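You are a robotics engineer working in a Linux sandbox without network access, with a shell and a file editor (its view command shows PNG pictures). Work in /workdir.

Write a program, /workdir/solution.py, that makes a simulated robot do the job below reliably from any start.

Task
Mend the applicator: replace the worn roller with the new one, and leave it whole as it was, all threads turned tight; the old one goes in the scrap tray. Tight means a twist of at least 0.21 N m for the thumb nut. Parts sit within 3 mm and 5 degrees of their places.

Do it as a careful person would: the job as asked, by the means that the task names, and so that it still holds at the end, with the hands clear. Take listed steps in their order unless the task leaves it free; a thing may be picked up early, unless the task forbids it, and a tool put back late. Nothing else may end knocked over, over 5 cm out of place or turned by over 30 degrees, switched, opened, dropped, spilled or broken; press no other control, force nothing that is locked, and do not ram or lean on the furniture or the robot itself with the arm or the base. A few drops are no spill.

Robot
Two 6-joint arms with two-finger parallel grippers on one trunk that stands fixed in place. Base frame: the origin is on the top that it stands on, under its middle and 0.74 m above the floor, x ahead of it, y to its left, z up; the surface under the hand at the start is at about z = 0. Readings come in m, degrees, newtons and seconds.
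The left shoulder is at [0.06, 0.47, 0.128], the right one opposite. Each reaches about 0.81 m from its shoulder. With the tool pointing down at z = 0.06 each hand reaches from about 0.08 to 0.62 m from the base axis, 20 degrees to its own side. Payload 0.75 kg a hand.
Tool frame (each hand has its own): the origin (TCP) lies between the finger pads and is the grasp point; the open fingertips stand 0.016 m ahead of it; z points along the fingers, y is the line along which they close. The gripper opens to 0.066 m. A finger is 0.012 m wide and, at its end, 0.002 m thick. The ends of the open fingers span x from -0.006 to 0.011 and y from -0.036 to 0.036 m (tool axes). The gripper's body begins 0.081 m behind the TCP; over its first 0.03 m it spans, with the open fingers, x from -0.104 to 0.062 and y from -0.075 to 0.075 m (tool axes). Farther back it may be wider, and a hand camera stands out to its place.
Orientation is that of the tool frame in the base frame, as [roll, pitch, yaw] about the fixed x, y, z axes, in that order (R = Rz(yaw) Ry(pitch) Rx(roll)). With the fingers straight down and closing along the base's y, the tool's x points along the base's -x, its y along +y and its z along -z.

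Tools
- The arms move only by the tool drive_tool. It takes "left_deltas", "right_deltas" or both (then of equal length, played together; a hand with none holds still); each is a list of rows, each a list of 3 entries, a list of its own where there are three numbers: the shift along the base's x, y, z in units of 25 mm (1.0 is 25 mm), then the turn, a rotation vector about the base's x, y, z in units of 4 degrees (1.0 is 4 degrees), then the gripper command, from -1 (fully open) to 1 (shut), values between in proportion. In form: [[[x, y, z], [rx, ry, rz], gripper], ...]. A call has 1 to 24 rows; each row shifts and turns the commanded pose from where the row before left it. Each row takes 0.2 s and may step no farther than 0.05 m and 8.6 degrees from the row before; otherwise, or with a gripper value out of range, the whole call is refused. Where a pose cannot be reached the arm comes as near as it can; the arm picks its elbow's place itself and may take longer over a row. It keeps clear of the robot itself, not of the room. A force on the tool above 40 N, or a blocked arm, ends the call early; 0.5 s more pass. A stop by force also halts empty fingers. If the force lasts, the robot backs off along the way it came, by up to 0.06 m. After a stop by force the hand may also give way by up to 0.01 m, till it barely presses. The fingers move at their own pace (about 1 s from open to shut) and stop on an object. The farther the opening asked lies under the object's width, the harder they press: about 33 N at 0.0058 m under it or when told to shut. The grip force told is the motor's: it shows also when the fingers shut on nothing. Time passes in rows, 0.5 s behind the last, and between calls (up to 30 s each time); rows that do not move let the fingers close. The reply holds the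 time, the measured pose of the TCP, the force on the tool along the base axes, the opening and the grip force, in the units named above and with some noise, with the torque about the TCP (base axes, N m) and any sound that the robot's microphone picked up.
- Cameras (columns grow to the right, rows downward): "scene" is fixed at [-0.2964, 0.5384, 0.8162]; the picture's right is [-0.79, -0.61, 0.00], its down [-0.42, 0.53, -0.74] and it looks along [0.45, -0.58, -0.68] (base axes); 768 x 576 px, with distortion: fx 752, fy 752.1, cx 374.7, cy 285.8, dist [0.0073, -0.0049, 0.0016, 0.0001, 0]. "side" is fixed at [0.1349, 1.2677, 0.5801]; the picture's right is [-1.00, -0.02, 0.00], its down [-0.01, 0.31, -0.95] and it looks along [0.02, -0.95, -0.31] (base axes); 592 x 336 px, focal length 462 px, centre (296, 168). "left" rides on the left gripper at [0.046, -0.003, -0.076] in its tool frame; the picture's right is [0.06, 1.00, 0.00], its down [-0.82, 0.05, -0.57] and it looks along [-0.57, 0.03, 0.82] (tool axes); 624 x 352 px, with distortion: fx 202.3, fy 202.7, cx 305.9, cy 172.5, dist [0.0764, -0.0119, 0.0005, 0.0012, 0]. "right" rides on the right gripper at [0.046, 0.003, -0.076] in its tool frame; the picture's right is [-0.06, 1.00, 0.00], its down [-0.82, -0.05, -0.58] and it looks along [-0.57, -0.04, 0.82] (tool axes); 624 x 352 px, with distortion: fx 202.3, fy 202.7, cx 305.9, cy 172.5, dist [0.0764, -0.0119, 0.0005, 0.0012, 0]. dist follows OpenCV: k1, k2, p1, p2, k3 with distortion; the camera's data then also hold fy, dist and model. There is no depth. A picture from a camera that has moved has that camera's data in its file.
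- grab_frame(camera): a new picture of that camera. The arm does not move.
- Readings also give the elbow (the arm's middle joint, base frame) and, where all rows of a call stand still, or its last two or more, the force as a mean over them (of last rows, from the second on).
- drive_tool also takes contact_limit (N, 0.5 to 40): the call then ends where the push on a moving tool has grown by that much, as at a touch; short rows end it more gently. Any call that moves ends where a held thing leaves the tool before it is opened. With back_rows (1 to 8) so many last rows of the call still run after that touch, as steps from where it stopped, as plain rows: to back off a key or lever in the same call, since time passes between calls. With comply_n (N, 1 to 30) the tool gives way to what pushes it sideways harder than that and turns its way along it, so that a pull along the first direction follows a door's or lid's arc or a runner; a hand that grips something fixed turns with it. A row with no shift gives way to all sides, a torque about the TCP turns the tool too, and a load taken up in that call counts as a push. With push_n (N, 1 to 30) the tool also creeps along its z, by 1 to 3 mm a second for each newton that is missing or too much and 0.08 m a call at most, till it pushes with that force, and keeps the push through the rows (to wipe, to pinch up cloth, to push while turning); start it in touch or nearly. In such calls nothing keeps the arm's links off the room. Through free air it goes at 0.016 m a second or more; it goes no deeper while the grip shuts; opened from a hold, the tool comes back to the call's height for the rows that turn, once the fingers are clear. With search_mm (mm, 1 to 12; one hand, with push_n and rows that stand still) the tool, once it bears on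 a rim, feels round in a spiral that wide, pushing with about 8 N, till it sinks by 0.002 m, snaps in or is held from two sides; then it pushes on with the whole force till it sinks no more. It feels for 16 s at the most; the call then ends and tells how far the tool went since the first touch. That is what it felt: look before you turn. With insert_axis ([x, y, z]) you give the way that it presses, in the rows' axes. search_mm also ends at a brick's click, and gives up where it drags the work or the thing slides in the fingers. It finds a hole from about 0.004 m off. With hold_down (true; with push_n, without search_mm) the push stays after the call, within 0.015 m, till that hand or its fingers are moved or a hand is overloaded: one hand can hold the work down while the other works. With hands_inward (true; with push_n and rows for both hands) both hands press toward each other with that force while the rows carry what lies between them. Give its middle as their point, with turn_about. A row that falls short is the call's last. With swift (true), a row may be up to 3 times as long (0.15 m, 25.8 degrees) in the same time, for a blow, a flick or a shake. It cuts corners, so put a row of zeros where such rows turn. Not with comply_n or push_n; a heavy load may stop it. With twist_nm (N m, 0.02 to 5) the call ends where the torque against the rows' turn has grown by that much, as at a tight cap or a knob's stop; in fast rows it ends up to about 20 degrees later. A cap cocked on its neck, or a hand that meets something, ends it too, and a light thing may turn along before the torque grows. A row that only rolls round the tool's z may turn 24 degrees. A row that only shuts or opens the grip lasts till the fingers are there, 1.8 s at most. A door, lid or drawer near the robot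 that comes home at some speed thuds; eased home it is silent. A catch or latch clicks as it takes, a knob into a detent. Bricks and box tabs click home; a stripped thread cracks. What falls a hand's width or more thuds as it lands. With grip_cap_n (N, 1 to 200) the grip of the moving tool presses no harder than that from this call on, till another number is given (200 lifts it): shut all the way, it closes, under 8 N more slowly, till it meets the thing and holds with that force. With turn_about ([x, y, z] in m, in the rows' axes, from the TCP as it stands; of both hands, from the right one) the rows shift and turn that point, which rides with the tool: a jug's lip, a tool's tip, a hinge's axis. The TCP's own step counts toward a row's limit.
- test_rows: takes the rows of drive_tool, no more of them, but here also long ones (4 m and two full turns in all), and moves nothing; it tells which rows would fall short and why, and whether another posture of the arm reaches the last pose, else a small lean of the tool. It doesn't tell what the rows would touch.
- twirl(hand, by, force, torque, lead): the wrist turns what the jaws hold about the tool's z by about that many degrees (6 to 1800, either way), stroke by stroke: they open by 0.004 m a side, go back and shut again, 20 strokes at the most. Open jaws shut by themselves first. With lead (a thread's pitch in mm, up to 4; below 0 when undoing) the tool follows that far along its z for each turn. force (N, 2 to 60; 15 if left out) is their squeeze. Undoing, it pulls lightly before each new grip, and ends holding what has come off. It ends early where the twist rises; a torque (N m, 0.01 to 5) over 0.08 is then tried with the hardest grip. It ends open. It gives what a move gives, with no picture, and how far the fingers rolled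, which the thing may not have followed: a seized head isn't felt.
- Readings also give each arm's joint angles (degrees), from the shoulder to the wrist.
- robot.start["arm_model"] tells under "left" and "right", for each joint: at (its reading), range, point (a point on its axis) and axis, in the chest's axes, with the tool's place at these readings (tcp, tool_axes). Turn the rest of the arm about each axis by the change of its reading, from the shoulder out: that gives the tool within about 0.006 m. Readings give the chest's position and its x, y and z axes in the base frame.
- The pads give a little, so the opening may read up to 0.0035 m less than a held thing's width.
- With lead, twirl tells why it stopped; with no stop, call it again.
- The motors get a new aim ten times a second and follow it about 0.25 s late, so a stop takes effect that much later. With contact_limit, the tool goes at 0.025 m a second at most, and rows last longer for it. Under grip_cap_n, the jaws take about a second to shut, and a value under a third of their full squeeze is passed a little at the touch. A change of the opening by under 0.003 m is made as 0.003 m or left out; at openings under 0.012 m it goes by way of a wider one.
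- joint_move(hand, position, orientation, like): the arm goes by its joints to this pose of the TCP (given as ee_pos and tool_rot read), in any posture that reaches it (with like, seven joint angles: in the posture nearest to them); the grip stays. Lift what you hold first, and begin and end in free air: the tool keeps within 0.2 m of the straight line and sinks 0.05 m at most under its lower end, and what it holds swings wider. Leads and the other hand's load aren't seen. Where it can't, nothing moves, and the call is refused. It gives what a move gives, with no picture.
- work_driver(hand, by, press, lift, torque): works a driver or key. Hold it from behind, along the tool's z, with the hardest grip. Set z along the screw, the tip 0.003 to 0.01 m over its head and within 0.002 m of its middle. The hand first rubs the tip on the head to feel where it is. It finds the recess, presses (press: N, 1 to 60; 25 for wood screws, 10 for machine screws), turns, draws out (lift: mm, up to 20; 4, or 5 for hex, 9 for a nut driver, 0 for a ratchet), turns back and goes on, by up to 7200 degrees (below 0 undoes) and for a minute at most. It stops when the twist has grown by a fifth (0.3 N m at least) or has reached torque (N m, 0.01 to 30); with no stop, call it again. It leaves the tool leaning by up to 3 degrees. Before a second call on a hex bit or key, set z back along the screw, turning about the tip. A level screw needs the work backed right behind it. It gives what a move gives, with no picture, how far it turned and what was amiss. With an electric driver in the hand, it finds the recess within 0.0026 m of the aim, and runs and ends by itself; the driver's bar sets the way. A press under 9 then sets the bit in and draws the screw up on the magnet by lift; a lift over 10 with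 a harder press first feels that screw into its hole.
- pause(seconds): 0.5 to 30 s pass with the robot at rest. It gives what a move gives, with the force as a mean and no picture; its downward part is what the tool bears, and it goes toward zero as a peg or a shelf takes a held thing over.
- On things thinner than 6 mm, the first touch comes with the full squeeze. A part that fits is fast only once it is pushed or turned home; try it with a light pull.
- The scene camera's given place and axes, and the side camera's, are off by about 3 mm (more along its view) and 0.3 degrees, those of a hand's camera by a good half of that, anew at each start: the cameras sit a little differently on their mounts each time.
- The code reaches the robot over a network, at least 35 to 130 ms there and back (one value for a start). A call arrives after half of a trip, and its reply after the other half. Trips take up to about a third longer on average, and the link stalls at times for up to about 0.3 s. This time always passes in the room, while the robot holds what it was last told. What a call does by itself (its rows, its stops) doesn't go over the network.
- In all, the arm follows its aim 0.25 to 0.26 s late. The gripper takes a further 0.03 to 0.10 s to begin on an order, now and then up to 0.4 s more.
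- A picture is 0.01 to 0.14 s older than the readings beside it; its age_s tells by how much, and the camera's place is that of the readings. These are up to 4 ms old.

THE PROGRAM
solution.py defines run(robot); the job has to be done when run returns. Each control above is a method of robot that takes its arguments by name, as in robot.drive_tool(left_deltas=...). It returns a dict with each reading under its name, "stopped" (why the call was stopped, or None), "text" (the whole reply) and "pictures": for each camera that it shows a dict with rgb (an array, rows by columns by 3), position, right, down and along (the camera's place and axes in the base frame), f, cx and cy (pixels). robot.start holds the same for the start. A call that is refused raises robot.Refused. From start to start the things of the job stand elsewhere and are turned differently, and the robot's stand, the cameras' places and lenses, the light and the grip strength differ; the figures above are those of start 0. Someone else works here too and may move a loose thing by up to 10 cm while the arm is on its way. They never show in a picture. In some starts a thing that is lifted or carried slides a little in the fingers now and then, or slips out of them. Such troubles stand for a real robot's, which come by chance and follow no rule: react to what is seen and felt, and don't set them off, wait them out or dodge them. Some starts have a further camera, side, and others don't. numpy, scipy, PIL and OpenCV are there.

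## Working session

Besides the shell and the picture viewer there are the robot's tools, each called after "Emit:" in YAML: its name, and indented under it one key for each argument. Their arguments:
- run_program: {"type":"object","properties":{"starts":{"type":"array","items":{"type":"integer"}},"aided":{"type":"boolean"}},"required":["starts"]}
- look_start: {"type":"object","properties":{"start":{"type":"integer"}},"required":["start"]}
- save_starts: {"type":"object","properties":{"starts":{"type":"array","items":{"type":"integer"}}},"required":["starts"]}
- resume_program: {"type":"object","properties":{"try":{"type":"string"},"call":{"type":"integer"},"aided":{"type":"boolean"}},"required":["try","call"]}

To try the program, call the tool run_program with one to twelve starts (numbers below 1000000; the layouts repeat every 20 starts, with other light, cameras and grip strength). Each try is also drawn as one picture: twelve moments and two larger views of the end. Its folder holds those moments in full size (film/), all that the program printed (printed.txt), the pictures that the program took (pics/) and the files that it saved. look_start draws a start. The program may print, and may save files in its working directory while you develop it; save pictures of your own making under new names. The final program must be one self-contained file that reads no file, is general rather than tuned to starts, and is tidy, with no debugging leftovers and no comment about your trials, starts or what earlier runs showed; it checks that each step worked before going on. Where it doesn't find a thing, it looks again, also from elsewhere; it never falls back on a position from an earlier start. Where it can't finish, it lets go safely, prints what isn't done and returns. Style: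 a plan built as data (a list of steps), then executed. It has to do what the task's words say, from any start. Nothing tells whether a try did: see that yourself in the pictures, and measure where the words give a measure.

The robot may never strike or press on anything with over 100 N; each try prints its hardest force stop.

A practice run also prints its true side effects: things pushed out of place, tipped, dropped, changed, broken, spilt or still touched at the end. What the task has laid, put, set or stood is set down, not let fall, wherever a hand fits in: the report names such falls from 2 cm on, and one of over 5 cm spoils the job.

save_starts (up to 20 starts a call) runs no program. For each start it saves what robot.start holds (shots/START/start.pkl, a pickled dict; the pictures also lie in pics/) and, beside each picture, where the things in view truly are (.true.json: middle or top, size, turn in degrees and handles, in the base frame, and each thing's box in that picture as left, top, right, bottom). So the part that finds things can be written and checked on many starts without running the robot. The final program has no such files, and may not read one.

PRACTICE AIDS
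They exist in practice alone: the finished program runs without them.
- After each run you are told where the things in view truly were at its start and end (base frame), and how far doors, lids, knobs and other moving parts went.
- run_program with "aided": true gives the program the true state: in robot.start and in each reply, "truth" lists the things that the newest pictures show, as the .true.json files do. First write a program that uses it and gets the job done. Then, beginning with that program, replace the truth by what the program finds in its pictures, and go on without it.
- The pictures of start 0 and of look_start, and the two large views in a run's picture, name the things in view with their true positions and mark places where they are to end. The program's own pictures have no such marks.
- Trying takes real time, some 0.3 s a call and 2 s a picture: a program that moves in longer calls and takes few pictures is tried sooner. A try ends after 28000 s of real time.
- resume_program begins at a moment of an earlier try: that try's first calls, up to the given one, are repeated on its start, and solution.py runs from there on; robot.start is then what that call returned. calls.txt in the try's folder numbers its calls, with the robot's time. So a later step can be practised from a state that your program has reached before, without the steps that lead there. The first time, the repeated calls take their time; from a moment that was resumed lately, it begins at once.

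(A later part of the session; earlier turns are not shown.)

```bash
cd /workdir && cat src/c_view.py
```

```text
# ---------------------------------------------------------------- pictures

class Lens:
    """Maps between points in a camera's own frame and its pixels."""

    def __init__(self, picture):
        self.focal = np.array([picture["f"], picture.get("fy", picture["f"])])
        self.middle = np.array([picture["cx"], picture["cy"]]) - 0.5
        self.bend = np.asarray(picture.get("dist", np.zeros(5)), float)
        self.size = np.array(picture["rgb"].shape[1::-1])

    def distort(self, flat):
        k1, k2, p1, p2 = self.bend[:4]
        x, y = flat[..., 0], flat[..., 1]
        r2 = np.minimum(x * x + y * y, 4.5)
        gain = 1 + k1 * r2 + k2 * r2 * r2
        return np.stack([x * gain + 2 * p1 * x * y + p2 * (r2 + 2 * x * x),
                         y * gain + 2 * p2 * x * y + p1 * (r2 + 2 * y * y)], -1)

    def project(self, points):
        flat = np.clip(points[..., :2] / np.maximum(points[..., 2:], 1e-4), -8, 8)
        return self.distort(flat) * self.focal + self.middle

    def rays(self, pixels):
        goal = (np.asarray(pixels, float) - self.middle) / self.focal
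        flat = goal.copy()
        for _ in range(8):
            flat += 0.9 * (goal - self.distort(flat))
        return unit(np.concatenate([flat, np.ones_like(flat[..., :1])], -1))


def stated_pose(picture):
    axes = np.array([picture["right"], picture["down"], picture["along"]], float).T
    return pose(picture["position"], Rotation.from_matrix(axes).as_matrix())


def sample(image, pixels):
    """The image's values at pixels of any array shape, interpolated."""
    flat = np.asarray(pixels, np.float32).reshape(-1, 2)
    padded = np.resize(flat, (len(flat) // 1024 + 1, 1024, 2))
    values = cv2.remap(image, padded, None, cv2.INTER_LINEAR, borderMode=cv2.BORDER_REPLICATE)
    return values.reshape(-1, *image.shape[2:])[:len(flat)].reshape(pixels.shape[:-1] + image.shape[2:])


def shades(colours):
    """Brightness, warmth and greenness of colours that are given relative to the table's."""
    red, green, blue = np.moveaxis(np.asarray(colours, np.float32), -1, 0)
    total = red + green + blue + 0.15
    return np.stack([np.log(total / 3.15), (red - blue) / total, (green - (red + blue) / 2) / total], -1)


def likeness(shade, tints):
    """From 0 to 1, how well shades match the numbered tints."""
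    return np.exp(-0.5 * (((shade - TINT_MEAN[tints]) / TINT_SPREAD[tints]) ** 2).sum(-1))


@dataclass
class Fit:
    """How well a picture bears out a fitted pose."""
    edges: int = 0          # outline points that were found
    share: float = 0.0      # their share of those that should show
    doubt: np.ndarray = field(default_factory=lambda: np.eye(6) * 1e6)     # covariance of the step


class View:
    """One picture, with the best known pose of its camera, which may be off by unsteady degrees."""

    def __init__(self, picture, camera, hidden=None, unsteady=0.0):
        self.lens, self.camera, self.unsteady = Lens(picture), camera, unsteady
        self.rgb = picture["rgb"].astype(np.float32)
        self.clear = np.ones(self.rgb.shape[:2], np.float32) if hidden is None else 1 - hidden.astype(np.float32)
        self.clear[[0, -1]] = self.clear[:, [0, -1]] = 0
        self.rgb /= self.table_colour()
        self.shade = shades(cv2.GaussianBlur(self.rgb, (0, 0), 0.6))

    def table_colour(self):
        """The commonest light, sandy colour where the camera looks at the table."""
        pixels = np.mgrid[2:self.lens.size[0]:5, 2:self.lens.size[1]:5].reshape(2, -1).T
        spots = self.on_level(pixels, 0.0)
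        colours = sample(cv2.blur(self.rgb, (3, 3)), pixels) + 1
        warmth = (colours[:, 0] + colours[:, 1]) / 2 / colours[:, 2]
        sandy = (warmth > 1.04) & (warmth < 1.7) & (colours[:, 0] < 1.4 * colours[:, 1])
        sandy &= (sample(self.clear, pixels) > 0.9) & (np.abs(spots[:, :2] - (0.17, 0.0)) < (0.24, 0.55)).all(1)
        colours = np.log(colours[sandy] if sandy.sum() > 30 else colours)
        colours = colours[colours.sum(1) >= np.median(colours.sum(1))]
        middle = np.median(colours, axis=0)
        for _ in range(4):
            offset = colours - middle
            weight = np.exp(-0.5 * (offset.mean(1) / 0.15) ** 2 - 0.5 * (offset.std(1) / 0.03) ** 2) + 1e-9
            middle = weight @ colours / weight.sum()
        return np.exp(middle).astype(np.float32)

    def pixels(self, points):
        return self.lens.project(carry(inverse(self.camera), points))

    def rays(self, pixels):
        return self.lens.rays(pixels) @ self.camera[:3, :3].T

    def on_level(self, pixels, height):
        rays, eye = self.rays(pixels), self.camera[:3, 3]
        return eye + rays * ((height - eye[2]) / np.minimum(rays[..., 2:], -1e-3))

    def shows(self, pixels):
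        return sample(self.clear, pixels) > 0.99

    def probe(self, points, bodies):
        """For each point the picture's shade there, the tint that the bodies would show, and whether it is in view."""
        eye, pixels = self.camera[:3, 3], self.pixels(points)
        seen = self.shows(pixels) & ((points - eye) @ self.camera[:3, 2] > 0.02)
        tints = np.zeros(len(points), int)
        tints[seen] = cast(bodies, eye, unit(points[seen] - eye))[1]
        return sample(self.shade, pixels), tints, seen

    def agreement(self, body, others):
        """The share of the body's visible pixels that have the colours they should."""
        pixels = self.pixels(carry(body.pose, np.mgrid[-1:2:2, -1:2:2, 0:2].reshape(3, -1).T * body.extent()))
        low, high = np.clip([pixels.min(0), pixels.max(0)], 1, self.lens.size - 2)
        pitch = max(1.0, np.sqrt(np.prod(high - low) / 3000))
        pixels = np.mgrid[low[0]:high[0] + 0.1:pitch, low[1]:high[1] + 0.1:pitch].reshape(2, -1).T
        _, tints, owner = cast([body] + others, self.camera[:3, 3], self.rays(pixels))
        own = (owner == 0) & self.shows(pixels)
        return (likeness(sample(self.shade, pixels), tints)[own] > 0.05).sum() / (own.sum() + 10)

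    def outline(self, bodies, others):
        """Visible outline points of the bodies, their normals in the picture and the tints on both sides."""
        eye = self.camera[:3, 3]
        points, directions = [np.zeros((0, 3))], [np.zeros((0, 3))]
        for body in bodies:
            local_eye = carry(inverse(body.pose), eye)
            spacing = np.clip(2.5 * np.linalg.norm(local_eye) / self.lens.focal[0], 0.001, 0.003)
            for solid in body.solids:
                if solid.sharp:
                    found, along = solid.outline(local_eye, spacing)
                    points.append(carry(body.pose, found))
                    directions.append(along @ body.pose[:3, :3].T)
        points, directions = np.vstack(points), np.vstack(directions)
        pixels = self.pixels(points)
        keep = self.shows(pixels) & ((points - eye) @ self.camera[:3, 2] > 0.02)
        points, directions, pixels = points[keep], directions[keep], pixels[keep]
        normals = unit(self.pixels(points + 1e-4 * directions) - pixels)[:, ::-1] * [1, -1]
        probes = pixels + np.array([-2.0, -0.2, 0.2, 2.0])[:, None, None] * normals
        depth, tints, _ = cast(bodies + others, eye, self.rays(probes.reshape(-1, 2)))
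        depth, tints = depth.reshape(4, -1), tints.reshape(4, -1)
        keep = (tints[0] == tints[1]) & (tints[2] == tints[3]) & (tints[1] != tints[2])
        keep &= depth[1:3].max(0) > np.linalg.norm(points - eye, axis=1) - 0.002
        keep &= self.shows(probes).all(0)
        return points[keep], normals[keep], tints[0, keep], tints[3, keep]

    def edges(self, pixels, normals, before, after, reach):
        """Where along each normal the one tint gives way to the other, and how surely."""
        steps = np.arange(-reach - 2, reach + 2.01, 0.5)
        line = pixels[:, None] + steps[:, None] * normals[:, None]
        across = normals[:, None, ::-1] * [0.8, -0.8]
        colours = sum(sample(self.rgb, line + k * across) for k in (-1, 0, 1)) / 3
        slope = np.linalg.norm(colours[:, 2:] - colours[:, :-2], axis=-1)
        left, slope, right = slope[:, 2:-4], slope[:, 3:-3], slope[:, 4:-2]
        shade = shades(colours)
        first, second = shade[:, :-8], shade[:, 8:]
        before, after = before[:, None], after[:, None]
        match = np.sqrt((likeness(first, before) + 0.01) * (likeness(second, after) + 0.01))
        change = ((second - first) * unit(SHADE_WEIGHT * (TINT_MEAN[after] - TINT_MEAN[before])) * SHADE_WEIGHT).sum(-1)
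        score = match ** 0.5 * np.clip(change / 0.3, 0, 1) * slope / (slope + 0.08)
        score *= (slope >= left) & (slope > right) & self.shows(line[:, 4:-4])
        best = (score * np.exp(-0.5 * (steps[4:-4] / reach) ** 2)).argmax(1)
        at = np.arange(len(best)), best
        shift = 0.25 * (right[at] - left[at]) / np.maximum(2 * slope[at] - left[at] - right[at], 1e-6)
        return pixels + (steps[4 + best] + np.clip(shift, -0.3, 0.3))[:, None] * normals, score[at]

    def coarse(self, bodies, others, pivot, spread):
        """The step about the pivot that lays the bodies best over their colours."""
        points = self.outline(bodies, others)[0]
        if len(points) < 8:
            return np.zeros(6)
        pixels = self.pixels(points)
        low, high = np.maximum(pixels.min(0) - 14, 2), np.minimum(pixels.max(0) + 14, self.lens.size - 3)
        pitch = max(1.5, np.sqrt(np.prod(high - low) / 1500))
        pixels = np.mgrid[low[0]:high[0]:pitch, low[1]:high[1]:pitch].reshape(2, -1).T
        rays, eye = self.rays(pixels), self.camera[:3, 3]
        depth, tints, owner = cast(bodies + others, eye, rays)
        own = (owner >= 0) & (owner < len(bodies))
        nearest = np.linalg.norm(pixels[:, None] - self.pixels(points[::3]), axis=-1)
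        keep = own | (nearest.min(1) < 14)
        depth = np.where(own, depth, np.linalg.norm(points[::3] - eye, axis=1)[nearest.argmin(1)])
        local = carry(inverse(pivot), eye + rays * depth[:, None])[keep]
        kinds, tints = np.unique(tints[keep], return_inverse=True)
        maps = np.stack([likeness(self.shade, kind) ** 0.5 for kind in kinds]) + 0.02
        maps = (maps / (maps.sum(0) + 0.05) - 0.3) * self.clear
        weight = np.bincount(tints)[tints] ** -0.5
        weight /= weight.sum()
        to_camera, dice = inverse(self.camera) @ pivot, np.random.default_rng(0)
        middle, scatter = np.zeros(6), np.eye(6)
        for count in (900, 300, 300, 200, 200, 200, 200):
            draws = middle + dice.normal(size=(count, 6)) @ np.linalg.cholesky(scatter).T
            draws[0] = middle
            steps = draws * spread
            moved = local @ (to_camera[:3, :3] @ turn(steps[:, 3:])).transpose(0, 2, 1)
            spots = self.lens.project(moved + carry(to_camera, steps[:, :3])[:, None])
            column, row = np.moveaxis(np.clip(np.rint(spots), 0, self.lens.size - 1).astype(int), -1, 0)
            score = maps[tints, row, column] @ weight - 0.003 * (draws ** 2).sum(1)
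            best = draws[np.argsort(-score)[:20]]
            middle, scatter = best[:8].mean(0), 1.3 * np.cov(best.T) + 0.05 * scatter
        return middle * spread

    def fit(self, bodies, others, pivot, spread, search=True, by_camera=False):
        """Move the bodies as one, about the pivot, till their outlines lie on the picture's.

        spread tells how far off they may be, along and about the pivot's axes.  With
        by_camera the bodies stay where they are, and the camera's pose is corrected instead.
        """
        spread = np.maximum(np.asarray(spread, float), 1e-7)
        camera, places = self.camera, [body.pose for body in bodies]

        def adopt(step):
            motion = pivot @ nudge(step) @ inverse(pivot)
            if by_camera:
                self.camera = inverse(motion) @ camera
            else:
                for body, place in zip(bodies, places):
                    body.pose = motion @ place
            return np.eye(4) if by_camera else motion

        step = self.coarse(bodies, others, pivot, spread) if search else np.zeros(6)
        to_camera, result = inverse(camera) @ pivot, Fit()
        for reach, slack in ((6, 2.0), (4, 1.0), (2.5, 0.6), (2, 0.4)):
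            motion = adopt(step)
            points, normals, before, after = self.outline(bodies, others)
            if len(points) < 8:
                break
            found, score = self.edges(self.pixels(points), normals, before, after, reach)
            local, weight = carry(inverse(motion @ pivot), points), np.where(score > 0.08, score, 0.0)

            def misses(trial):
                return ((self.lens.project(carry(to_camera @ nudge(trial), local)) - found) * normals).sum(1)

            for _ in range(5):
                miss = misses(step)
                slopes = np.stack([misses(step + d) - miss for d in 1e-3 * np.diag(spread)], 1) * 1e3
                trust = weight / (1 + (miss / slack) ** 2) ** 2 / EDGE_NOISE ** 2
                sureness = slopes.T @ (slopes * trust[:, None]) + np.eye(6)
                step = step - spread * np.linalg.solve(sureness, slopes.T @ (trust * miss) + step / spread)
            good = (weight > 0) & (np.abs(misses(step)) < 1.0)
            result = Fit(int(good.sum()), good.mean(), np.linalg.inv(sureness) * np.outer(spread, spread))
        adopt(step)
        return result
```

```bash
cd /workdir && cat src/d_hand.py
```

```text
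# ---------------------------------------------------------------- one arm

ROW_SHIFT, ROW_TURN, MOST_ROWS = 0.025, 4.0, 24
STILL = np.zeros(6)
SEATED, LOOSE, HELD, LOST = "on the applicator", "loose", "held", "lost"


class Trouble(Exception):
    """A step did not go as it should."""


class Chain:
    """The arm's joints, from the model that the robot gives."""

    LEAST_ELBOW = 28.0      # degrees; straighter than this the arm is hard to steer

    def __init__(self, start, side):
        model = start["arm_model"][side]
        chest = pose(start["chest position"], np.array(start["chest axes"]).T)
        self.joints = [n for n, axis in enumerate(model["axis"]) if any(axis)]
        self.rest, self.limits = np.array(model["at"])[self.joints], np.array(model["range"])[self.joints]
        self.points = carry(chest, model["point"])[self.joints]
        self.axes = unit(np.array(model["axis"])[self.joints] @ chest[:3, :3].T)
        self.tool = chest @ pose(model["tcp"], Rotation.from_matrix(np.array(model["tool_axes"]).T).as_matrix())
        self.shoulder = self.points[0, :2]
        self.length = np.linalg.norm(np.diff(self.points[[1, 2, 4]], axis=0), axis=1).sum()

    def place(self, angles):
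        """The tool's pose, and its step for one degree of each joint."""
        motion, points, axes = np.eye(4), [], []
        for point, axis, rotation in zip(self.points, self.axes, turn(self.axes * (angles - self.rest)[:, None])):
            points.append(carry(motion, point))
            axes.append(motion[:3, :3] @ axis)
            motion = motion @ pose(point - rotation @ point, rotation)
        tool = motion @ self.tool
        return tool, np.c_[np.radians(np.cross(axes, tool[:3, 3] - points)), axes].T

    def bearing(self, tool):
        return np.degrees(np.arctan2(*(tool[:2, 3] - self.shoulder)[::-1]))

    def solve(self, goal):
        """The joint angles for a pose, with the elbow up."""
        swing = wrap(self.bearing(goal) - self.bearing(self.tool))
        angles = np.array([self.rest[0] + swing, 0.0, 90.0, 0.0, 90.0, self.rest[5] + swing])
        angles[5] -= yaw_of(goal) - yaw_of(self.tool)
        for _ in range(30):
            tool, slopes = self.place(angles)
            slopes, miss = slopes / MM_DEGREES[:, None], gap(goal, tool) / MM_DEGREES
            change = np.linalg.solve(slopes.T @ slopes + 0.01 * np.eye(6), slopes.T @ miss)
            angles = angles + change / max(1.0, np.abs(change).max() / 20)
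            if np.abs(change).max() < 0.01:
                break
        return wrap(angles)

    def span(self, goal):
        """How far from the shoulder the wrist is in this pose."""
        return np.linalg.norm(carry(goal @ inverse(self.tool), self.points[4]) - self.points[1])

    def allows(self, goal):
        angles = self.solve(goal)
        within = (angles > self.limits[:, 0] + 5).all() and (angles < self.limits[:, 1] - 5).all()
        return within and angles[2] > self.LEAST_ELBOW and apart(goal, self.place(angles)[0]) < 0.001


class ErrorMap:
    """Learns from pictures how far the tool truly lies from its reading (Gaussian process regression)."""

    JOINT_OFFSET = np.array([2.0, 1.0, 1.0, 2.5, 2.5, 2.5])
    JOINT_DRIFT = np.array([0.15, 0.25, 0.25, 0.3, 0.3, 0.3])
    JOINT_PLAY = np.array([0.05, 0.05, 0.05, 0.15, 0.15, 0.15])
    POSTURE_RANGE = np.array([40.0, 35.0, 45.0, 40.0, 40.0, 200.0])

    def __init__(self, chain):
        self.chain = chain
        self.places, self.errors = [], np.zeros(0)
        self.relations = self.weights = np.zeros((0, 0))

    def describe(self, angles):
        tool, slopes = self.chain.place(angles)
        return angles, slopes, tool[:3, :3], len(self.places)

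    def relation(self, first, second):
        likeness_of_postures = np.exp(-0.5 * (((first[0] - second[0]) / self.POSTURE_RANGE) ** 2).sum())
        joints = self.JOINT_OFFSET ** 2 + self.JOINT_DRIFT ** 2 * likeness_of_postures
        joints = joints + self.JOINT_PLAY ** 2 * np.exp(-abs(first[3] - second[3]) / 4)
        result = first[1] * joints @ second[1].T
        result[:3, :3] += 0.007 ** 2 * np.eye(3) + 0.001 ** 2 * first[2] @ second[2].T
        result[3:, 3:] += 0.3 ** 2 * np.eye(3) + 0.3 ** 2 * first[2] @ second[2].T
        return result

    def relations_to(self, here):
        return np.hstack([np.zeros((6, 0))] + [self.relation(here, place) for place in self.places])

    def add(self, angles, error, doubt):
        here = self.describe(angles)
        border = self.relations_to(here)
        self.relations = np.block([[self.relations, border.T], [border, self.relation(here, here) + doubt]])
        self.places.append(here)
        self.errors = np.r_[self.errors, error]
        self.weights = np.linalg.inv(self.relations)

    def at(self, angles):
        """The expected step from reading to true pose, and its spread."""
        here = self.describe(angles)
        relations = self.relations_to(here)
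        shares = relations @ self.weights
        return shares @ self.errors, np.sqrt(np.abs(np.diag(self.relation(here, here) - shares @ relations.T)))


class Hand:
    """One arm with its gripper and camera.  Poses are true ones unless they are called readings."""

    def __init__(self, robot, side):
        self.robot, self.side = robot, side
        self.chain = Chain(robot.start, side)
        self.errors = ErrorMap(self.chain)
        self.load = self.held = None        # the part that it holds, and that part's pose in the tool frame
        self.home = fingers_down((*(self.chain.shoulder * (1, 0.77) + (0.19, 0)), 0.25), 0)
        self.note(robot.start)
        self.command, self.opening = self.reading, FULL_OPENING
        picture = robot.start["pictures"][side]
        self.lens, self.mount = Lens(picture), inverse(self.reading) @ stated_pose(picture)
        self.mount_found = self.find_mount(picture)

    def note(self, reply):
        def value(name):
            return np.array(reply[f"{self.side}_{name}"], float)

        self.reading = pose(value("ee_pos"), Rotation.from_euler("xyz", value("tool_rot"), degrees=True).as_matrix())
        self.angles, self.width = value("joint angles")[self.chain.joints], float(value("width"))
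        self.force, self.twist = value("force"), value("wrist_torque")[2]
        self.stopped = reply.get("stopped")
        self.update_tool()

    def update_tool(self):
        self.tool = shifted(self.reading, self.errors.at(self.angles)[0])
        if self.load:
            self.load.pose = self.tool @ self.held

    def reading_for(self, goal):
        reading = goal
        for _ in range(2):
            reading = shifted(goal, -self.errors.at(self.chain.solve(reading))[0])
        return reading

    def angles_for(self, goal):
        return self.chain.solve(self.reading_for(goal))

    def reaches(self, goal):
        return self.chain.span(goal) < self.chain.length and self.chain.allows(self.reading_for(goal))

    def eased(self, goal):
        """The goal, leaning outward as far as it takes to reach it."""
        axis = np.cross(unit(np.r_[goal[:2, 3] - self.chain.shoulder, 0]), UP)
        leaning = (shifted(goal, np.r_[0, 0, 0, lean * axis]) for lean in range(0, 36, 5))
        return next(filter(self.reaches, leaning), goal)

    def wound(self, goal, angle):
        """The goal spun so that the last joint stands at the angle."""
        return spun(goal, self.angles_for(goal)[5] - angle)

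    # -- moving

    def drive(self, steps, **options):
        """Play steps of the commanded pose, one row each.  Without options, any stop is trouble."""
        grip = 1 - 2 * self.opening / FULL_OPENING
        for first in range(0, len(steps), MOST_ROWS):
            batch = steps[first:first + MOST_ROWS]
            rows = [[(step[:3] / ROW_SHIFT).tolist(), (step[3:] / ROW_TURN).tolist(), grip] for step in batch]
            self.note(self.robot.drive_tool(**{f"{self.side}_deltas": rows}, **options))
            for step in batch:
                self.command = shifted(self.command, step)
            if self.stopped or "push_n" in options:
                self.command = self.reading
            if self.stopped and not options:
                raise Trouble(f"the {self.side} hand was {self.stopped}")

    def follow(self, goals, pace=0.03):
        """Go through the poses on straight lines, in rows no longer than pace."""
        steps, command = [], self.command
        for goal in map(self.reading_for, goals):
            step, command = gap(goal, command), goal
            count = int(np.ceil(max(np.linalg.norm(step[:3]) / pace, np.linalg.norm(step[3:]) / 8.4, 1e-9)))
            steps += [step / count] * count
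        self.drive(steps)
        if (np.abs(gap(self.command, self.reading) / MM_DEGREES) > (15, 15, 25, 6, 6, 6)).any():
            raise Trouble(f"the {self.side} hand fell short")

    def swing(self, goal):
        """Go to a pose through free air by the joints, which also makes the commanded pose known."""
        reading = self.reading_for(goal)
        angles = np.zeros(7)
        angles[self.chain.joints] = self.chain.solve(reading)
        self.note(self.robot.joint_move(
            hand=self.side, position=reading[:3, 3].tolist(), like=angles.tolist(),
            orientation=Rotation.from_matrix(reading[:3, :3]).as_euler("xyz", degrees=True).tolist()))
        self.command = reading

    def miss(self, goal):
        """The step to the goal, for the foot of what the hand holds or else for its tool point."""
        point = self.held if self.load else np.eye(4)
        return gap(goal @ point, self.tool @ point)

    def creep(self, goal, stride=0.007, limit=10.0):
        """Go up or down to a pose in short steps that also make up for drift.  False if the way is blocked."""
        way, idle = np.sign(self.miss(goal)[2]), None
        for _ in range(int(abs(self.miss(goal)[2]) / stride) + 7):
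            step, height = self.miss(goal), self.tool[2, 3]
            if way * step[2] < 0.001:
                return True
            step[2] = way * min(stride, 0.8 * way * step[2] + 0.0003)
            self.drive([step * (0.8, 0.8, 1.0, 0.3, 0.3, 0.5)])
            idle = self.force[2] if idle is None else idle
            if way * (idle - self.force[2]) > limit and (self.tool[2, 3] - height) / step[2] < 0.6:
                return False
        return False

    def align(self, goal, slack, lever=0.0):
        """Trim the place on its level, and the yaw by its effect at the lever's end."""
        for _ in range(6):
            step = self.miss(goal)
            aside, swung = np.hypot(*step[:2]), abs(np.radians(step[5])) * lever
            if max(aside, swung) < slack and step[2] < 0.002:
                break
            step[:2] *= 0.8 * (aside > slack / 2)
            step[2] = max(step[2], 0.0)
            step[3:] *= (0.0, 0.0, 0.7 * (swung > slack))
            self.drive([step])

    def set_opening(self, opening):
        self.opening = opening
        self.drive([STILL])

    def take(self, part):
        """Count the part between the shut fingers as held; the pads centre and square it."""
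        held = inverse(self.tool) @ part.pose
        across = held[1, :3] * (1, part.kind.round, 0)
        centre = carry(held, (0, 0, part.kind.hold)) * (1, 0, 1)
        axes = turn(np.degrees(np.cross(held[:3, :3] @ unit(across), (0, 1, 0)))) @ held[:3, :3]
        self.load, self.held, part.state = part, pose(centre - axes[:, 2] * part.kind.hold, axes), HELD
        self.update_tool()

    def let_go(self, state):
        part, self.load = self.load, None
        part.state = state
        self.set_opening(part.kind.opening)

    def grips(self, part):
        return -0.007 < self.width - part.kind.size[0] < 0.004

    def holds_squarely(self):
        """Whether its load lies in the fingers as it must to be fitted."""
        kind = self.load.kind
        off_axis = abs(carry(self.held, (0, 0, kind.size[2] / 2))[0])
        return 180 - tilt_of(self.held) <= kind.most_lean and (kind is not NUT or off_axis < 0.002)

    def roll(self, angle, rise=0.0, pace=23.9, **options):
        """Turn about the tool's own axis, anticlockwise from above."""
        count = int(np.ceil(abs(angle) / pace))
        self.drive([np.r_[0, 0, rise, -angle * self.command[:3, 2]] / count] * count, **options)

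    # -- seeing

    def finger(self, side, shares):
        """Points on one finger's outline in the tool frame; side n of the outline has shares n to n + 1."""
        corners = np.vstack([FINGER, FINGER[:1]])
        points = np.stack([np.interp(shares, np.arange(len(corners)), column) for column in corners.T], -1)
        return (points + (0, self.width / 2, 0)) * (1, side, 1)

    def find_mount(self, picture):
        """Correct the camera's place on the gripper by the outline of the fingers, if that shows well."""
        view = View(picture, stated_pose(picture))
        shares = np.r_[np.linspace(1.25, 1.95, 16), np.linspace(2.15, 2.85, 8), np.linspace(3.03, 3.47, 18)]
        points = np.vstack([self.finger(side, shares) for side in (-1, 1)])
        ahead = np.vstack([self.finger(side, shares + 0.001 * side) for side in (-1, 1)])
        tints = [np.full(len(points), TINT_NUMBER[tint]) for tint in ("table", "dark")]
        start, offset = self.mount, np.zeros(3)

        def pixels(spots, offset):
            return self.lens.project(carry(inverse(pose(offset * 1e-3) @ start), spots))

        for reach, slack in ((10, 3.0), (6, 1.0), (3, 0.4), (2, 0.3)):
            normals = unit(pixels(ahead, offset) - pixels(points, offset))[:, ::-1] * [1, -1]
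            found, score = view.edges(pixels(points, offset), normals, *tints, reach)
            weight = np.sqrt(score) * (score > 0.08)
            offset = least_squares(
                lambda trial: np.r_[((pixels(points, trial) - found) * normals).sum(1) * weight, 0.1 * trial],
                offset, loss="cauchy", f_scale=slack).x
        good = (weight > 0) & (np.abs(((pixels(points, offset) - found) * normals).sum(1)) < 0.8)
        if min(good[np.tile(shares.astype(int), 2) == side].mean() for side in (1, 2, 3)) < 0.45:
            return False
        self.mount, self.errors = pose(offset * 1e-3) @ start, ErrorMap(self.chain)
        self.update_tool()
        return True

    def view(self):
        picture = self.robot.grab_frame(camera=self.side)["pictures"][self.side]
        self.mount_found = self.mount_found or self.find_mount(picture)
        hidden = np.zeros(picture["rgb"].shape[:2], np.uint8)
        for side in (-1, 1):
            outline = carry(inverse(self.mount), self.finger(side, np.arange(0, len(FINGER), 0.125)))
            cv2.fillPoly(hidden, [np.rint(self.lens.project(outline)).astype(np.int32)], 1)
        hidden = cv2.dilate(hidden, np.ones((5, 5), np.uint8))
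        return View(picture, self.tool @ self.mount, hidden, self.errors.at(self.angles)[1][3:].max())

    def sight(self, view, fixed, others):
        """Find the hand's true pose from bodies whose place is known.  False if the picture doesn't tell."""
        spread = 1.5 * self.errors.at(self.angles)[1] + MM_DEGREES * (1.5, 1.5, 1.5, 0.5, 0.5, 0.5)
        fit = view.fit(fixed, others, pose(self.tool[:3, 3]), spread, by_camera=True)
        sure = fit.edges >= 60 and fit.share >= 0.6
        if sure:
            self.errors.add(self.angles, gap(view.camera @ inverse(self.mount), self.reading), fit.doubt)
            self.update_tool()
        view.camera, view.unsteady = self.tool @ self.mount, self.errors.at(self.angles)[1][3:].max()
        return sure

    def see_load(self, view, others):
        """Find how the load lies in the fingers now."""
        for doubt in (1.0, 3.0):
            trial = Body(self.load.solids, self.load.pose)
            spread = MM_DEGREES * (3 * doubt, 0.4, 3 * doubt, 0.5, 5 * doubt, 0.0 if self.load.kind.round else 1.0)
            fit = view.fit([trial], others, self.tool, spread)
            if fit.share * view.agreement(trial, others) > GOOD_MATCH:
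                self.held = inverse(self.tool) @ trial.pose
                self.update_tool()
                return True
        return False
```

```bash
cd /workdir && cat src/e_bench.py src/f_moves.py
```

```text
# ---------------------------------------------------------------- the bench and the things on it

CELL = 0.004
GRID = np.mgrid[-0.16:0.48:CELL, -0.6:0.6:CELL, 0:1].reshape(3, 160, 300).transpose(1, 2, 0)


def cell_of(points):
    """The places of points in GRID, as pixels of an image that has a value for each cell."""
    return ((points - GRID[0, 0]) / CELL)[..., 1::-1]


def room_in(free):
    """For each cell of GRID the distance to the nearest one that isn't free."""
    return CELL * cv2.distanceTransform(np.pad(free.astype(np.uint8), 1), cv2.DIST_L2, 5)[1:-1, 1:-1]


class Part(Body):
    """A loose thing; seat is its pose in the mended applicator."""

    def __init__(self, name, kind, seat=None):
        super().__init__(kind.solids, seat)
        self.name, self.kind, self.seat = name, kind, seat
        self.state = LOST if seat is None else SEATED


def entry_height(part):
    """How high over its seat a part meets the top of its pin or stud."""
    return (STUD_TOP if part.kind in (NUT, PLATE) else PIN_TOP) - part.seat[2, 3]


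class Bench:
    """What the pictures have shown of the bench."""

    def __init__(self, shoulders):
        self.robot_bodies = [Body(TRUNK, pose())] + [Body(ARM_BASE, pose((*place, 0))) for place in shoulders]
        self.frame, self.parts = None, {}
        self.bare = np.zeros(GRID.shape[:2], bool)
        self.elbow_room = np.zeros(GRID.shape[:2], np.float32)     # distance to where unknown things may stand

    def bodies(self, *but):
        known = [self.frame] * bool(self.frame) + [part for part in self.parts.values() if part.state != LOST]
        return [body for body in known + self.robot_bodies if body not in but]

    def landmarks(self):
        seated = [part for part in self.parts.values() if part.state == SEATED and part.kind is not NUT]
        return [self.frame] + seated

    def table_cells(self, view, points):
        """Which of the points on the table are in plain view, and which of them look like the table."""
        shade, tints, seen = view.probe(points, self.bodies())
        seen &= tints == TINT_NUMBER["table"]
        return seen, seen & (np.abs(shade - (-0.3, 0.005, 0.0)) < (0.75, 0.05, 0.03)).all(1)

    def map_table(self, view):
        eye = view.camera[:3, 3]
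        cells = ~self.bare & (np.linalg.norm(GRID - eye, axis=-1) < 2 * eye[2])
        self.bare[cells] = self.table_cells(view, GRID[cells])[1]
        strange = ~self.bare & (clearance(self.bodies(), GRID + 0.003 * UP) > 0.012)
        self.elbow_room = room_in(1 - cv2.morphologyEx(strange.astype(np.uint8), cv2.MORPH_OPEN, np.ones((7, 7))))

    def is_bare(self, view, kind, place):
        """Whether nothing unknown shows where a thing is to be set down; if it does, the map learns of it."""
        feet = carry(place, kind.footprint())
        cells = np.linalg.norm(GRID[:, :, None] - feet, axis=-1).min(-1) < kind.size[0] / 2 + 0.015
        seen, bare = self.table_cells(view, GRID[cells])
        free = bare.sum() >= 0.8 * seen.sum()
        self.bare[cells] &= free | bare | ~seen
        return free

    def free_places(self, part, near):
        """Upright poses for a part on bare table with room for the fingers, the nearest to a point first."""
        free = cv2.morphologyEx(self.bare.astype(np.uint8), cv2.MORPH_CLOSE, np.ones((3, 3)))
        room = room_in(free & (clearance(self.bodies(part), GRID + 0.003 * UP) > 0)) - part.kind.size[0] / 2
        spots, options = GRID[::3, ::3].reshape(-1, 3), []
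        detour = np.linalg.norm(spots[:, :2] - near[:2], axis=1)
        detour += 4 * np.maximum(0.125 - self.elbow_room[::3, ::3].ravel(), 0)
        for swing in [0] if part.kind.round else range(-75, 91, 15):
            yaw = swing + yaw_of(part.seat)
            feet = spots[:, None] + carry(upright((0, 0, 0), yaw), part.kind.footprint())
            margin = sample(room, cell_of(feet)).min(1)
            cost = detour + 6 * np.maximum(0.04 - margin, 0) + abs(swing) / 1500
            options += [(cost[n], n, yaw) for n in np.flatnonzero(margin > 0.015)]
        return (upright(spots[n], yaw) for _, n, yaw in sorted(options)[:400])

    def floor_under(self, point, *but):
        """The height of what lies under a point."""
        return 0.2 - cast(self.bodies(*but), np.r_[point[:2], 0.2], np.array([[1e-6, 0.0, -1.0]]))[0][0]

    # -- finding things

    def sightings(self, view, kind, level, others, count):
        """The places at a level where the picture has most of the colour and outline of a kind of thing."""
        shade, tints, seen = view.probe(GRID.reshape(-1, 3) + (level + kind.size[2] / 2) * UP, others)
        own, expected = likeness(shade, TINT_NUMBER[kind.tint]) ** 0.5, likeness(shade, tints) ** 0.5
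        match = (own / (own + expected + 0.1) * seen * (tints != TINT_NUMBER[kind.tint])).reshape(GRID.shape[:2])
        half = np.array(kind.size[:2]) / 2
        span = np.arange(-int(np.hypot(*half) / CELL) - 4, int(np.hypot(*half) / CELL) + 5) * CELL
        offsets = np.stack(np.meshgrid(span, span, indexing="ij"), -1)
        yaws, scores = [0] if kind.round else range(-90, 90, 6), []
        for yaw in yaws:
            outside = (np.abs(offsets @ turn([0, 0, yaw])[:2, :2]) - half).max(-1)
            inside, ring = outside < 0, (outside > 0.005) & (outside < 0.016)
            kernel = inside / inside.sum() - 0.7 * ring / ring.sum()
            scores.append(cv2.filter2D(match.astype(np.float32), -1, kernel, borderType=cv2.BORDER_CONSTANT))
        scores = np.array(scores)
        for _ in range(count):
            turned, row, column = np.unravel_index(scores.argmax(), scores.shape)
            if scores.max() < 0.12:
                return
            yield upright(GRID[row, column] + level * UP, yaws[turned])
            scores[:, np.linalg.norm(GRID - GRID[row, column], axis=-1) < 1.5 * half[0]] = 0

    def match(self, view, part, guess, slack, lift=0.0005, swing=5.0):
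        """Fit a resting part to the picture from a guess; how well it fits (0 to 1), and its pose."""
        trial, others = Body(part.solids, guess), self.bodies(part)
        middle = carry(guess, (0, 0, part.kind.size[2] / 2))
        drift = np.radians(view.unsteady) * np.linalg.norm(middle - view.camera[:3, 3])
        swing = 0.0 if part.kind.round and tilt_of(guess) < 10 else swing
        spread = slack + drift, slack + drift, lift + drift, view.unsteady, view.unsteady, swing
        fit = view.fit([trial], others, pose(middle), spread)
        return fit.share * view.agreement(trial, others) * (fit.edges >= 10), trial.pose

    def confirm(self, view, part):
        """Whether a part shows about where it is believed to be; if so, its pose is corrected."""
        slack = (0.001, 0.003, 0.5) if part.state == SEATED else (0.006,)
        score, place = self.match(view, part, part.pose, *slack)
        if score > GOOD_MATCH:
            part.pose = place
        return score > GOOD_MATCH

    def stances(self, part, place):
        """The ways in which a part may rest at a place."""
        place = raised(place, self.floor_under(place[:3, 3], part))
        if part.kind is TRAY:
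            return [place, spun(place, 90)]
        if part.kind is PLATE:
            return [spun(place, 180 * (abs(wrap(yaw_of(place) - yaw_of(part.pose))) > 90))]
        radius, length = part.kind.size[0] / 2, part.kind.size[2]
        lying = pose((-length / 2, 0, radius), turn([0, 90, 0]))
        return [place] + [spun(place, yaw) @ lying for yaw in range(0, 180, 30)]

    def hunt(self, view, part):
        """Seek a part anywhere in the picture."""
        for place in self.sightings(view, part.kind, 0.0, self.bodies(part), 3):
            score, found = max((self.match(view, part, guess, 0.01, swing=12.0) for guess in self.stances(part, place)),
                               key=lambda result: result[0])
            if score > GOOD_MATCH:
                part.pose, part.state = found, LOOSE
                return True
        return False

    def find_applicator(self, view):
        """Seek the whole applicator by its side plate, and list its parts."""
        best, slant = (GOOD_MATCH, None), view.unsteady
        for bar in self.sightings(view, PLATE, PLATE_SEAT, self.robot_bodies, 2):
            for half_turn in (0, 180):
                frame = Body(FRAME, spun(raised(bar, -PLATE_SEAT), half_turn))
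                plate = Body(PLATE.solids, raised(frame.pose, PLATE_SEAT))
                spread = np.r_[np.array([0.008, 0.008, 0.002]) + 0.005 * slant, slant, slant, 4.0]
                fit = view.fit([frame, plate], self.robot_bodies, plate.pose, spread)
                score = fit.share * view.agreement(frame, [plate] + self.robot_bodies)
                best = max(best, (score, frame.pose), key=lambda result: result[0])
        if best[1] is None:
            return False
        self.frame = Body(FRAME, upright(best[1][:3, 3] * (1, 1, 0), yaw_of(best[1])))
        for name, kind, y, height in (
                ("side plate", PLATE, 0.0, PLATE_SEAT), ("first nut", NUT, -STUD_Y, NUT_SEAT),
                ("second nut", NUT, STUD_Y, NUT_SEAT), ("worn roller", WORN_ROLLER, -PIN_Y, ROLLER_SEAT),
                ("sound roller", ROLLER, PIN_Y, ROLLER_SEAT)):
            self.parts[name] = Part(name, kind, self.frame.pose @ pose((0, y, height)))
        self.parts.update({name: Part(name, kind) for name, kind in (("new roller", ROLLER), ("scrap tray", TRAY))})
        self.tell_rollers_apart(view)
        return True

    def tell_rollers_apart(self, view):
        """Decide by their colours which pin bears the worn roller; the new one is to take its place."""
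        worn, sound = self.parts["worn roller"], self.parts["sound roller"]
        others = self.bodies(worn, sound)

        def score(*places):
            return sum(view.agreement(Body(part.solids, place), others) for part, place in zip((worn, sound), places))

        if score(sound.pose, worn.pose) > score(worn.pose, sound.pose):
            worn.pose, sound.pose = worn.seat, sound.seat = sound.seat, worn.seat
        self.parts["new roller"].seat = worn.seat

# ---------------------------------------------------------------- looking, fetching and setting down

SAFE_LEVEL = 0.13       # fingertips and loads travel above this height
TRUNK_BERTH = 0.18      # how far from the trunk the tool goes round it
LOOKOUTS = [(0.14, 0.22, 90), (0.14, 0.42, 90), (0.17, 0.3, 0), (0.17, 0.3, 180), (0.06, 0.22, 170), (0.2, 0.2, -60)]
# ahead of the shoulder, inward from it, and the yaw of the right hand there


class Mover:
    """Both hands at the bench: they find parts and take them from place to place."""

    def __init__(self, robot):
        self.robot = robot
        self.hands = [Hand(robot, side) for side in ("right", "left")]
        self.bench = Bench([hand.chain.shoulder for hand in self.hands])

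    def holder(self, part):
        return next((hand for hand in self.hands if hand.load is part), None)

    # -- travelling

    def route(self, hand, start, end):
        """Poses from start to end that keep the last joint in its range, and the tool off the trunk."""
        joints = hand.angles_for(hand.eased(end)) - hand.angles_for(hand.eased(start))
        spin = joints[0] - joints[5]
        spin += wrap(yaw_of(end) - yaw_of(start) - spin)
        rest = gap(end, spun(start, spin))
        shares = np.linspace(0, 1, 2 + int(max(apart(start, end) / 0.06, abs(spin) / 33)))
        way = [shifted(spun(start, share * spin), share * rest) for share in shares]
        points = gripper_points(hand.opening)
        if hand.load:
            points = np.vstack([points, carry(hand.held, 1.1 * hand.load.kind.footprint())])
        room = [self.bench.robot_bodies[0].distance(carry(tool, points)).min() for tool in way]
        if min(room) < min(0.02, room[0], room[-1]) - 0.002:
            outward = [np.maximum(TRUNK_BERTH / np.hypot(*tool[:2, 3]) - 1, 0) * tool[:3, 3] * (1, 1, 0) for tool in way]
            way = [start] + [pose(shift) @ tool for shift, tool in zip(outward, way)] + [end]
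        return [hand.eased(tool) for tool in way]

    def travel(self, hand, goal):
        """Go to a pose over the top of everything, with the other hand out of the way."""
        if goal is not hand.home:
            for other in self.hands:
                if other is not hand:
                    self.go_home(other)
        step, way = gap(goal, hand.tool), []
        if np.hypot(*step[:2]) > 0.02 or np.linalg.norm(step[3:]) > 15:
            level = SAFE_LEVEL + (hand.load.kind.hold if hand.load else FINGER_REACH)
            way = self.route(hand, *(raised(tool, max(0.0, level - tool[2, 3])) for tool in (hand.tool, goal)))
        hand.follow(way + [hand.eased(goal)])

    def go_home(self, hand):
        if apart(hand.tool, hand.home) > 0.03:
            self.travel(hand, hand.home)

    # -- looking

    def look(self, hand):
        """Take a picture, and learn from it where the hand truly is and how its load lies."""
        view = hand.view()
        if self.bench.frame:
            landmarks = self.bench.landmarks()
            hand.sight(view, landmarks, self.bench.bodies(*landmarks))
        if hand.load and not hand.see_load(view, self.bench.bodies(hand.load)):
            raise Trouble(f"the {hand.load.name} doesn't show in the fingers")
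        self.bench.map_table(view)
        return view

    def overview(self):
        for hand in self.hands:
            self.go_home(hand)
        picture = self.robot.grab_frame(camera="scene")["pictures"]["scene"]
        view = View(picture, stated_pose(picture))
        self.bench.map_table(view)
        return view

    def tour(self):
        """Pictures of the bench: from the scene camera, then from the hands at one lookout after another."""
        yield self.overview()
        for hand in self.hands:
            inward = -np.sign(hand.chain.shoulder[1])
            for ahead, aside, yaw in LOOKOUTS:
                self.travel(hand, fingers_down((*(hand.chain.shoulder + (ahead, aside * inward)), 0.21), yaw * inward))
                yield self.look(hand)

    def locate(self, part):
        if part.state == LOST and not any(self.bench.hunt(view, part) for view in self.tour()):
            raise Trouble(f"the {part.name} is nowhere to be seen")

    def verify(self, view, part):
        """Check that a part is still where it was, and correct its pose."""
        if not self.bench.confirm(view, part):
            if part.state == LOOSE:
                part.state = LOST
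                self.bench.hunt(view, part)
            raise Trouble(f"the {part.name} is not where it was")

    # -- choosing grips and places

    def tool_for(self, hand, part, place, held):
        """The roomiest pose of the tool that has the part at a place, or None if there is none."""
        spins = range(0, 360, 15) if part.kind.round else [0]
        tools = [place @ upright((0, 0, 0), spin) @ inverse(held) for spin in spins]
        tools = [tool for tool in tools if hand.chain.span(tool) < hand.chain.length]
        if not tools:
            return None
        outline = gripper_points(part.kind.opening)
        points = np.array([carry(tool, outline) for tool in tools])
        room = np.where(points[..., 2].min(1) > 0.0005, clearance(self.bench.bodies(part), points).min(1), 0.0)
        over_unknown = (sample(self.bench.elbow_room, cell_of(points)) < CELL).mean(1)
        wrist = np.abs([wrap(yaw_of(tool) - hand.chain.bearing(tool)) for tool in tools])
        for n in np.argsort(0.3 * over_unknown + 5e-5 * wrist - np.minimum(room, 0.02)):
            if room[n] > 0.002 and hand.reaches(tools[n]) and hand.reaches(raised(tools[n], 0.05)):
                return tools[n]
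        return None

    def direct_grip(self, part, origin, place):
        """The hand and hold that take a part from its origin to the place, or None."""
        for held in part.kind.holds(part.kind.most_lean):
            for hand in self.hands:
                if all(self.tool_for(hand, part, spot, held) is not None for spot in (place, origin)):
                    return hand, held
        return None

    def stopover(self, hand, part, held, place):
        """A free place where the hand can set a part down and from where it can be taken on, or None."""
        near = hand.home[:3, 3] if part.kind is NUT else (part.pose[:3, 3] + place[:3, 3]) / 2
        for spot in self.bench.free_places(part, near):
            if self.tool_for(hand, part, spot, held) is not None and self.direct_grip(part, spot, place):
                return spot
        return None

    def choose_grip(self, part, place):
        grip = self.direct_grip(part, part.pose, place)
        if grip:
            return grip
        for held in part.kind.holds(45):
            for hand in self.hands:
                if (self.tool_for(hand, part, part.pose, held) is not None
                        and self.stopover(hand, part, held, place) is not None):
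                    return hand, held
        raise Trouble(f"no hand can get at the {part.name}")

    # -- picking up and setting down

    def pick_up(self, part, place):
        """Take a part, if possible so that it can go straight to the place."""
        self.locate(part)
        hand, held = self.choose_grip(part, place)
        grasp = inverse(part.pose) @ self.tool_for(hand, part, part.pose, held)
        hover = part.kind.size[2] - part.kind.hold + FINGER_REACH + 0.025
        hand.opening = part.kind.opening
        self.travel(hand, raised(part.pose @ grasp, hover))
        self.verify(self.look(hand), part)
        hand.follow([raised(part.pose @ grasp, hover - 0.012)])
        if not hand.creep(part.pose @ grasp, stride=0.012):
            raise Trouble(f"the fingers met something on their way to the {part.name}")
        self.verify(self.look(hand), part)
        hand.align(part.pose @ grasp, 0.001, lever=0.03)
        hand.set_opening(SHUT)
        if not hand.grips(part):
            raise Trouble(f"the fingers missed the {part.name}")
        lift = entry_height(part) + 0.008 if part.state == SEATED else 0.008
        hand.take(part)
        if not hand.creep(raised(hand.tool, lift), stride=0.01, limit=25.0):
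            raise Trouble(f"the {part.name} is stuck")
        return hand

    def hover_over(self, hand, place, height):
        """Carry the load to a height over a place and look; the view, and the load's pose when it is there."""
        tool = self.tool_for(hand, hand.load, place, hand.held)
        if tool is None:
            raise Trouble(f"there is no room to put the {hand.load.name} down")
        place = tool @ hand.held
        self.travel(hand, raised(tool, height))
        view = self.look(hand)
        if np.linalg.norm(hand.miss(raised(place @ inverse(hand.held), height)) / MM_DEGREES / (3, 3, 9, 1.5, 1.5, 2)) > 1:
            hand.follow([raised(place @ inverse(hand.held), height)])
        return view, place

    def set_down(self, hand, place):
        """Lower the load till it rests at the place below it, and let go."""
        part = hand.load
        hand.creep(raised(place @ inverse(hand.held), -0.0007), stride=0.01)
        if part.pose[2, 3] - place[2, 3] > 0.005:
            raise Trouble(f"the {part.name} came to rest too high")
        self.release(hand, LOOSE, pose((*part.pose[:2, 3], place[2, 3]), place[:3, :3]))

    def release(self, hand, state, place):
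        part = hand.load
        hand.let_go(state)
        part.pose = place
        hand.follow([hand.eased(raised(hand.tool, part.kind.size[2] - part.kind.hold + FINGER_REACH + 0.025))], pace=0.02)
        self.verify(self.look(hand), part)

    def park(self, hand, place):
        """Set the load down on the table, within reach of a hand that can take it on to the place."""
        part = hand.load
        for _ in range(4):
            spot = self.stopover(hand, part, hand.held, place)
            if spot is None:
                self.look(hand)
                continue
            view, spot = self.hover_over(hand, spot, 0.075)
            if self.bench.is_bare(view, part.kind, spot):
                hand.follow([raised(spot @ inverse(hand.held), 0.02)], pace=0.02)
                return self.set_down(hand, spot)
        raise Trouble(f"there is no free place for the {part.name}")

    def bring(self, part, place):
        """Get a part into a hand that can fit it at the place, by way of the table if need be."""
        for _ in range(4):
            hand = self.holder(part) or self.pick_up(part, place)
            if hand.holds_squarely() and self.tool_for(hand, part, place, hand.held) is not None:
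                return hand
            self.park(hand, place)
        raise Trouble(f"the {part.name} can't be brought to its place")

    def recover(self):
        """After trouble: find out what the hands still hold, and lift them clear."""
        for hand in self.hands:
            if hand.tool[2, 3] > 0.2 and not hand.load:
                continue
            hand.drive([STILL] * 3)
            if hand.load and not hand.grips(hand.load):
                hand.let_go(LOST)
            if not hand.load:
                hand.set_opening(max(hand.opening, min(hand.width + 0.016, FULL_OPENING)))
            if not hand.creep(raised(hand.tool, 0.03), stride=0.012, limit=25.0) and hand.load:
                hand.let_go(SEATED)
```

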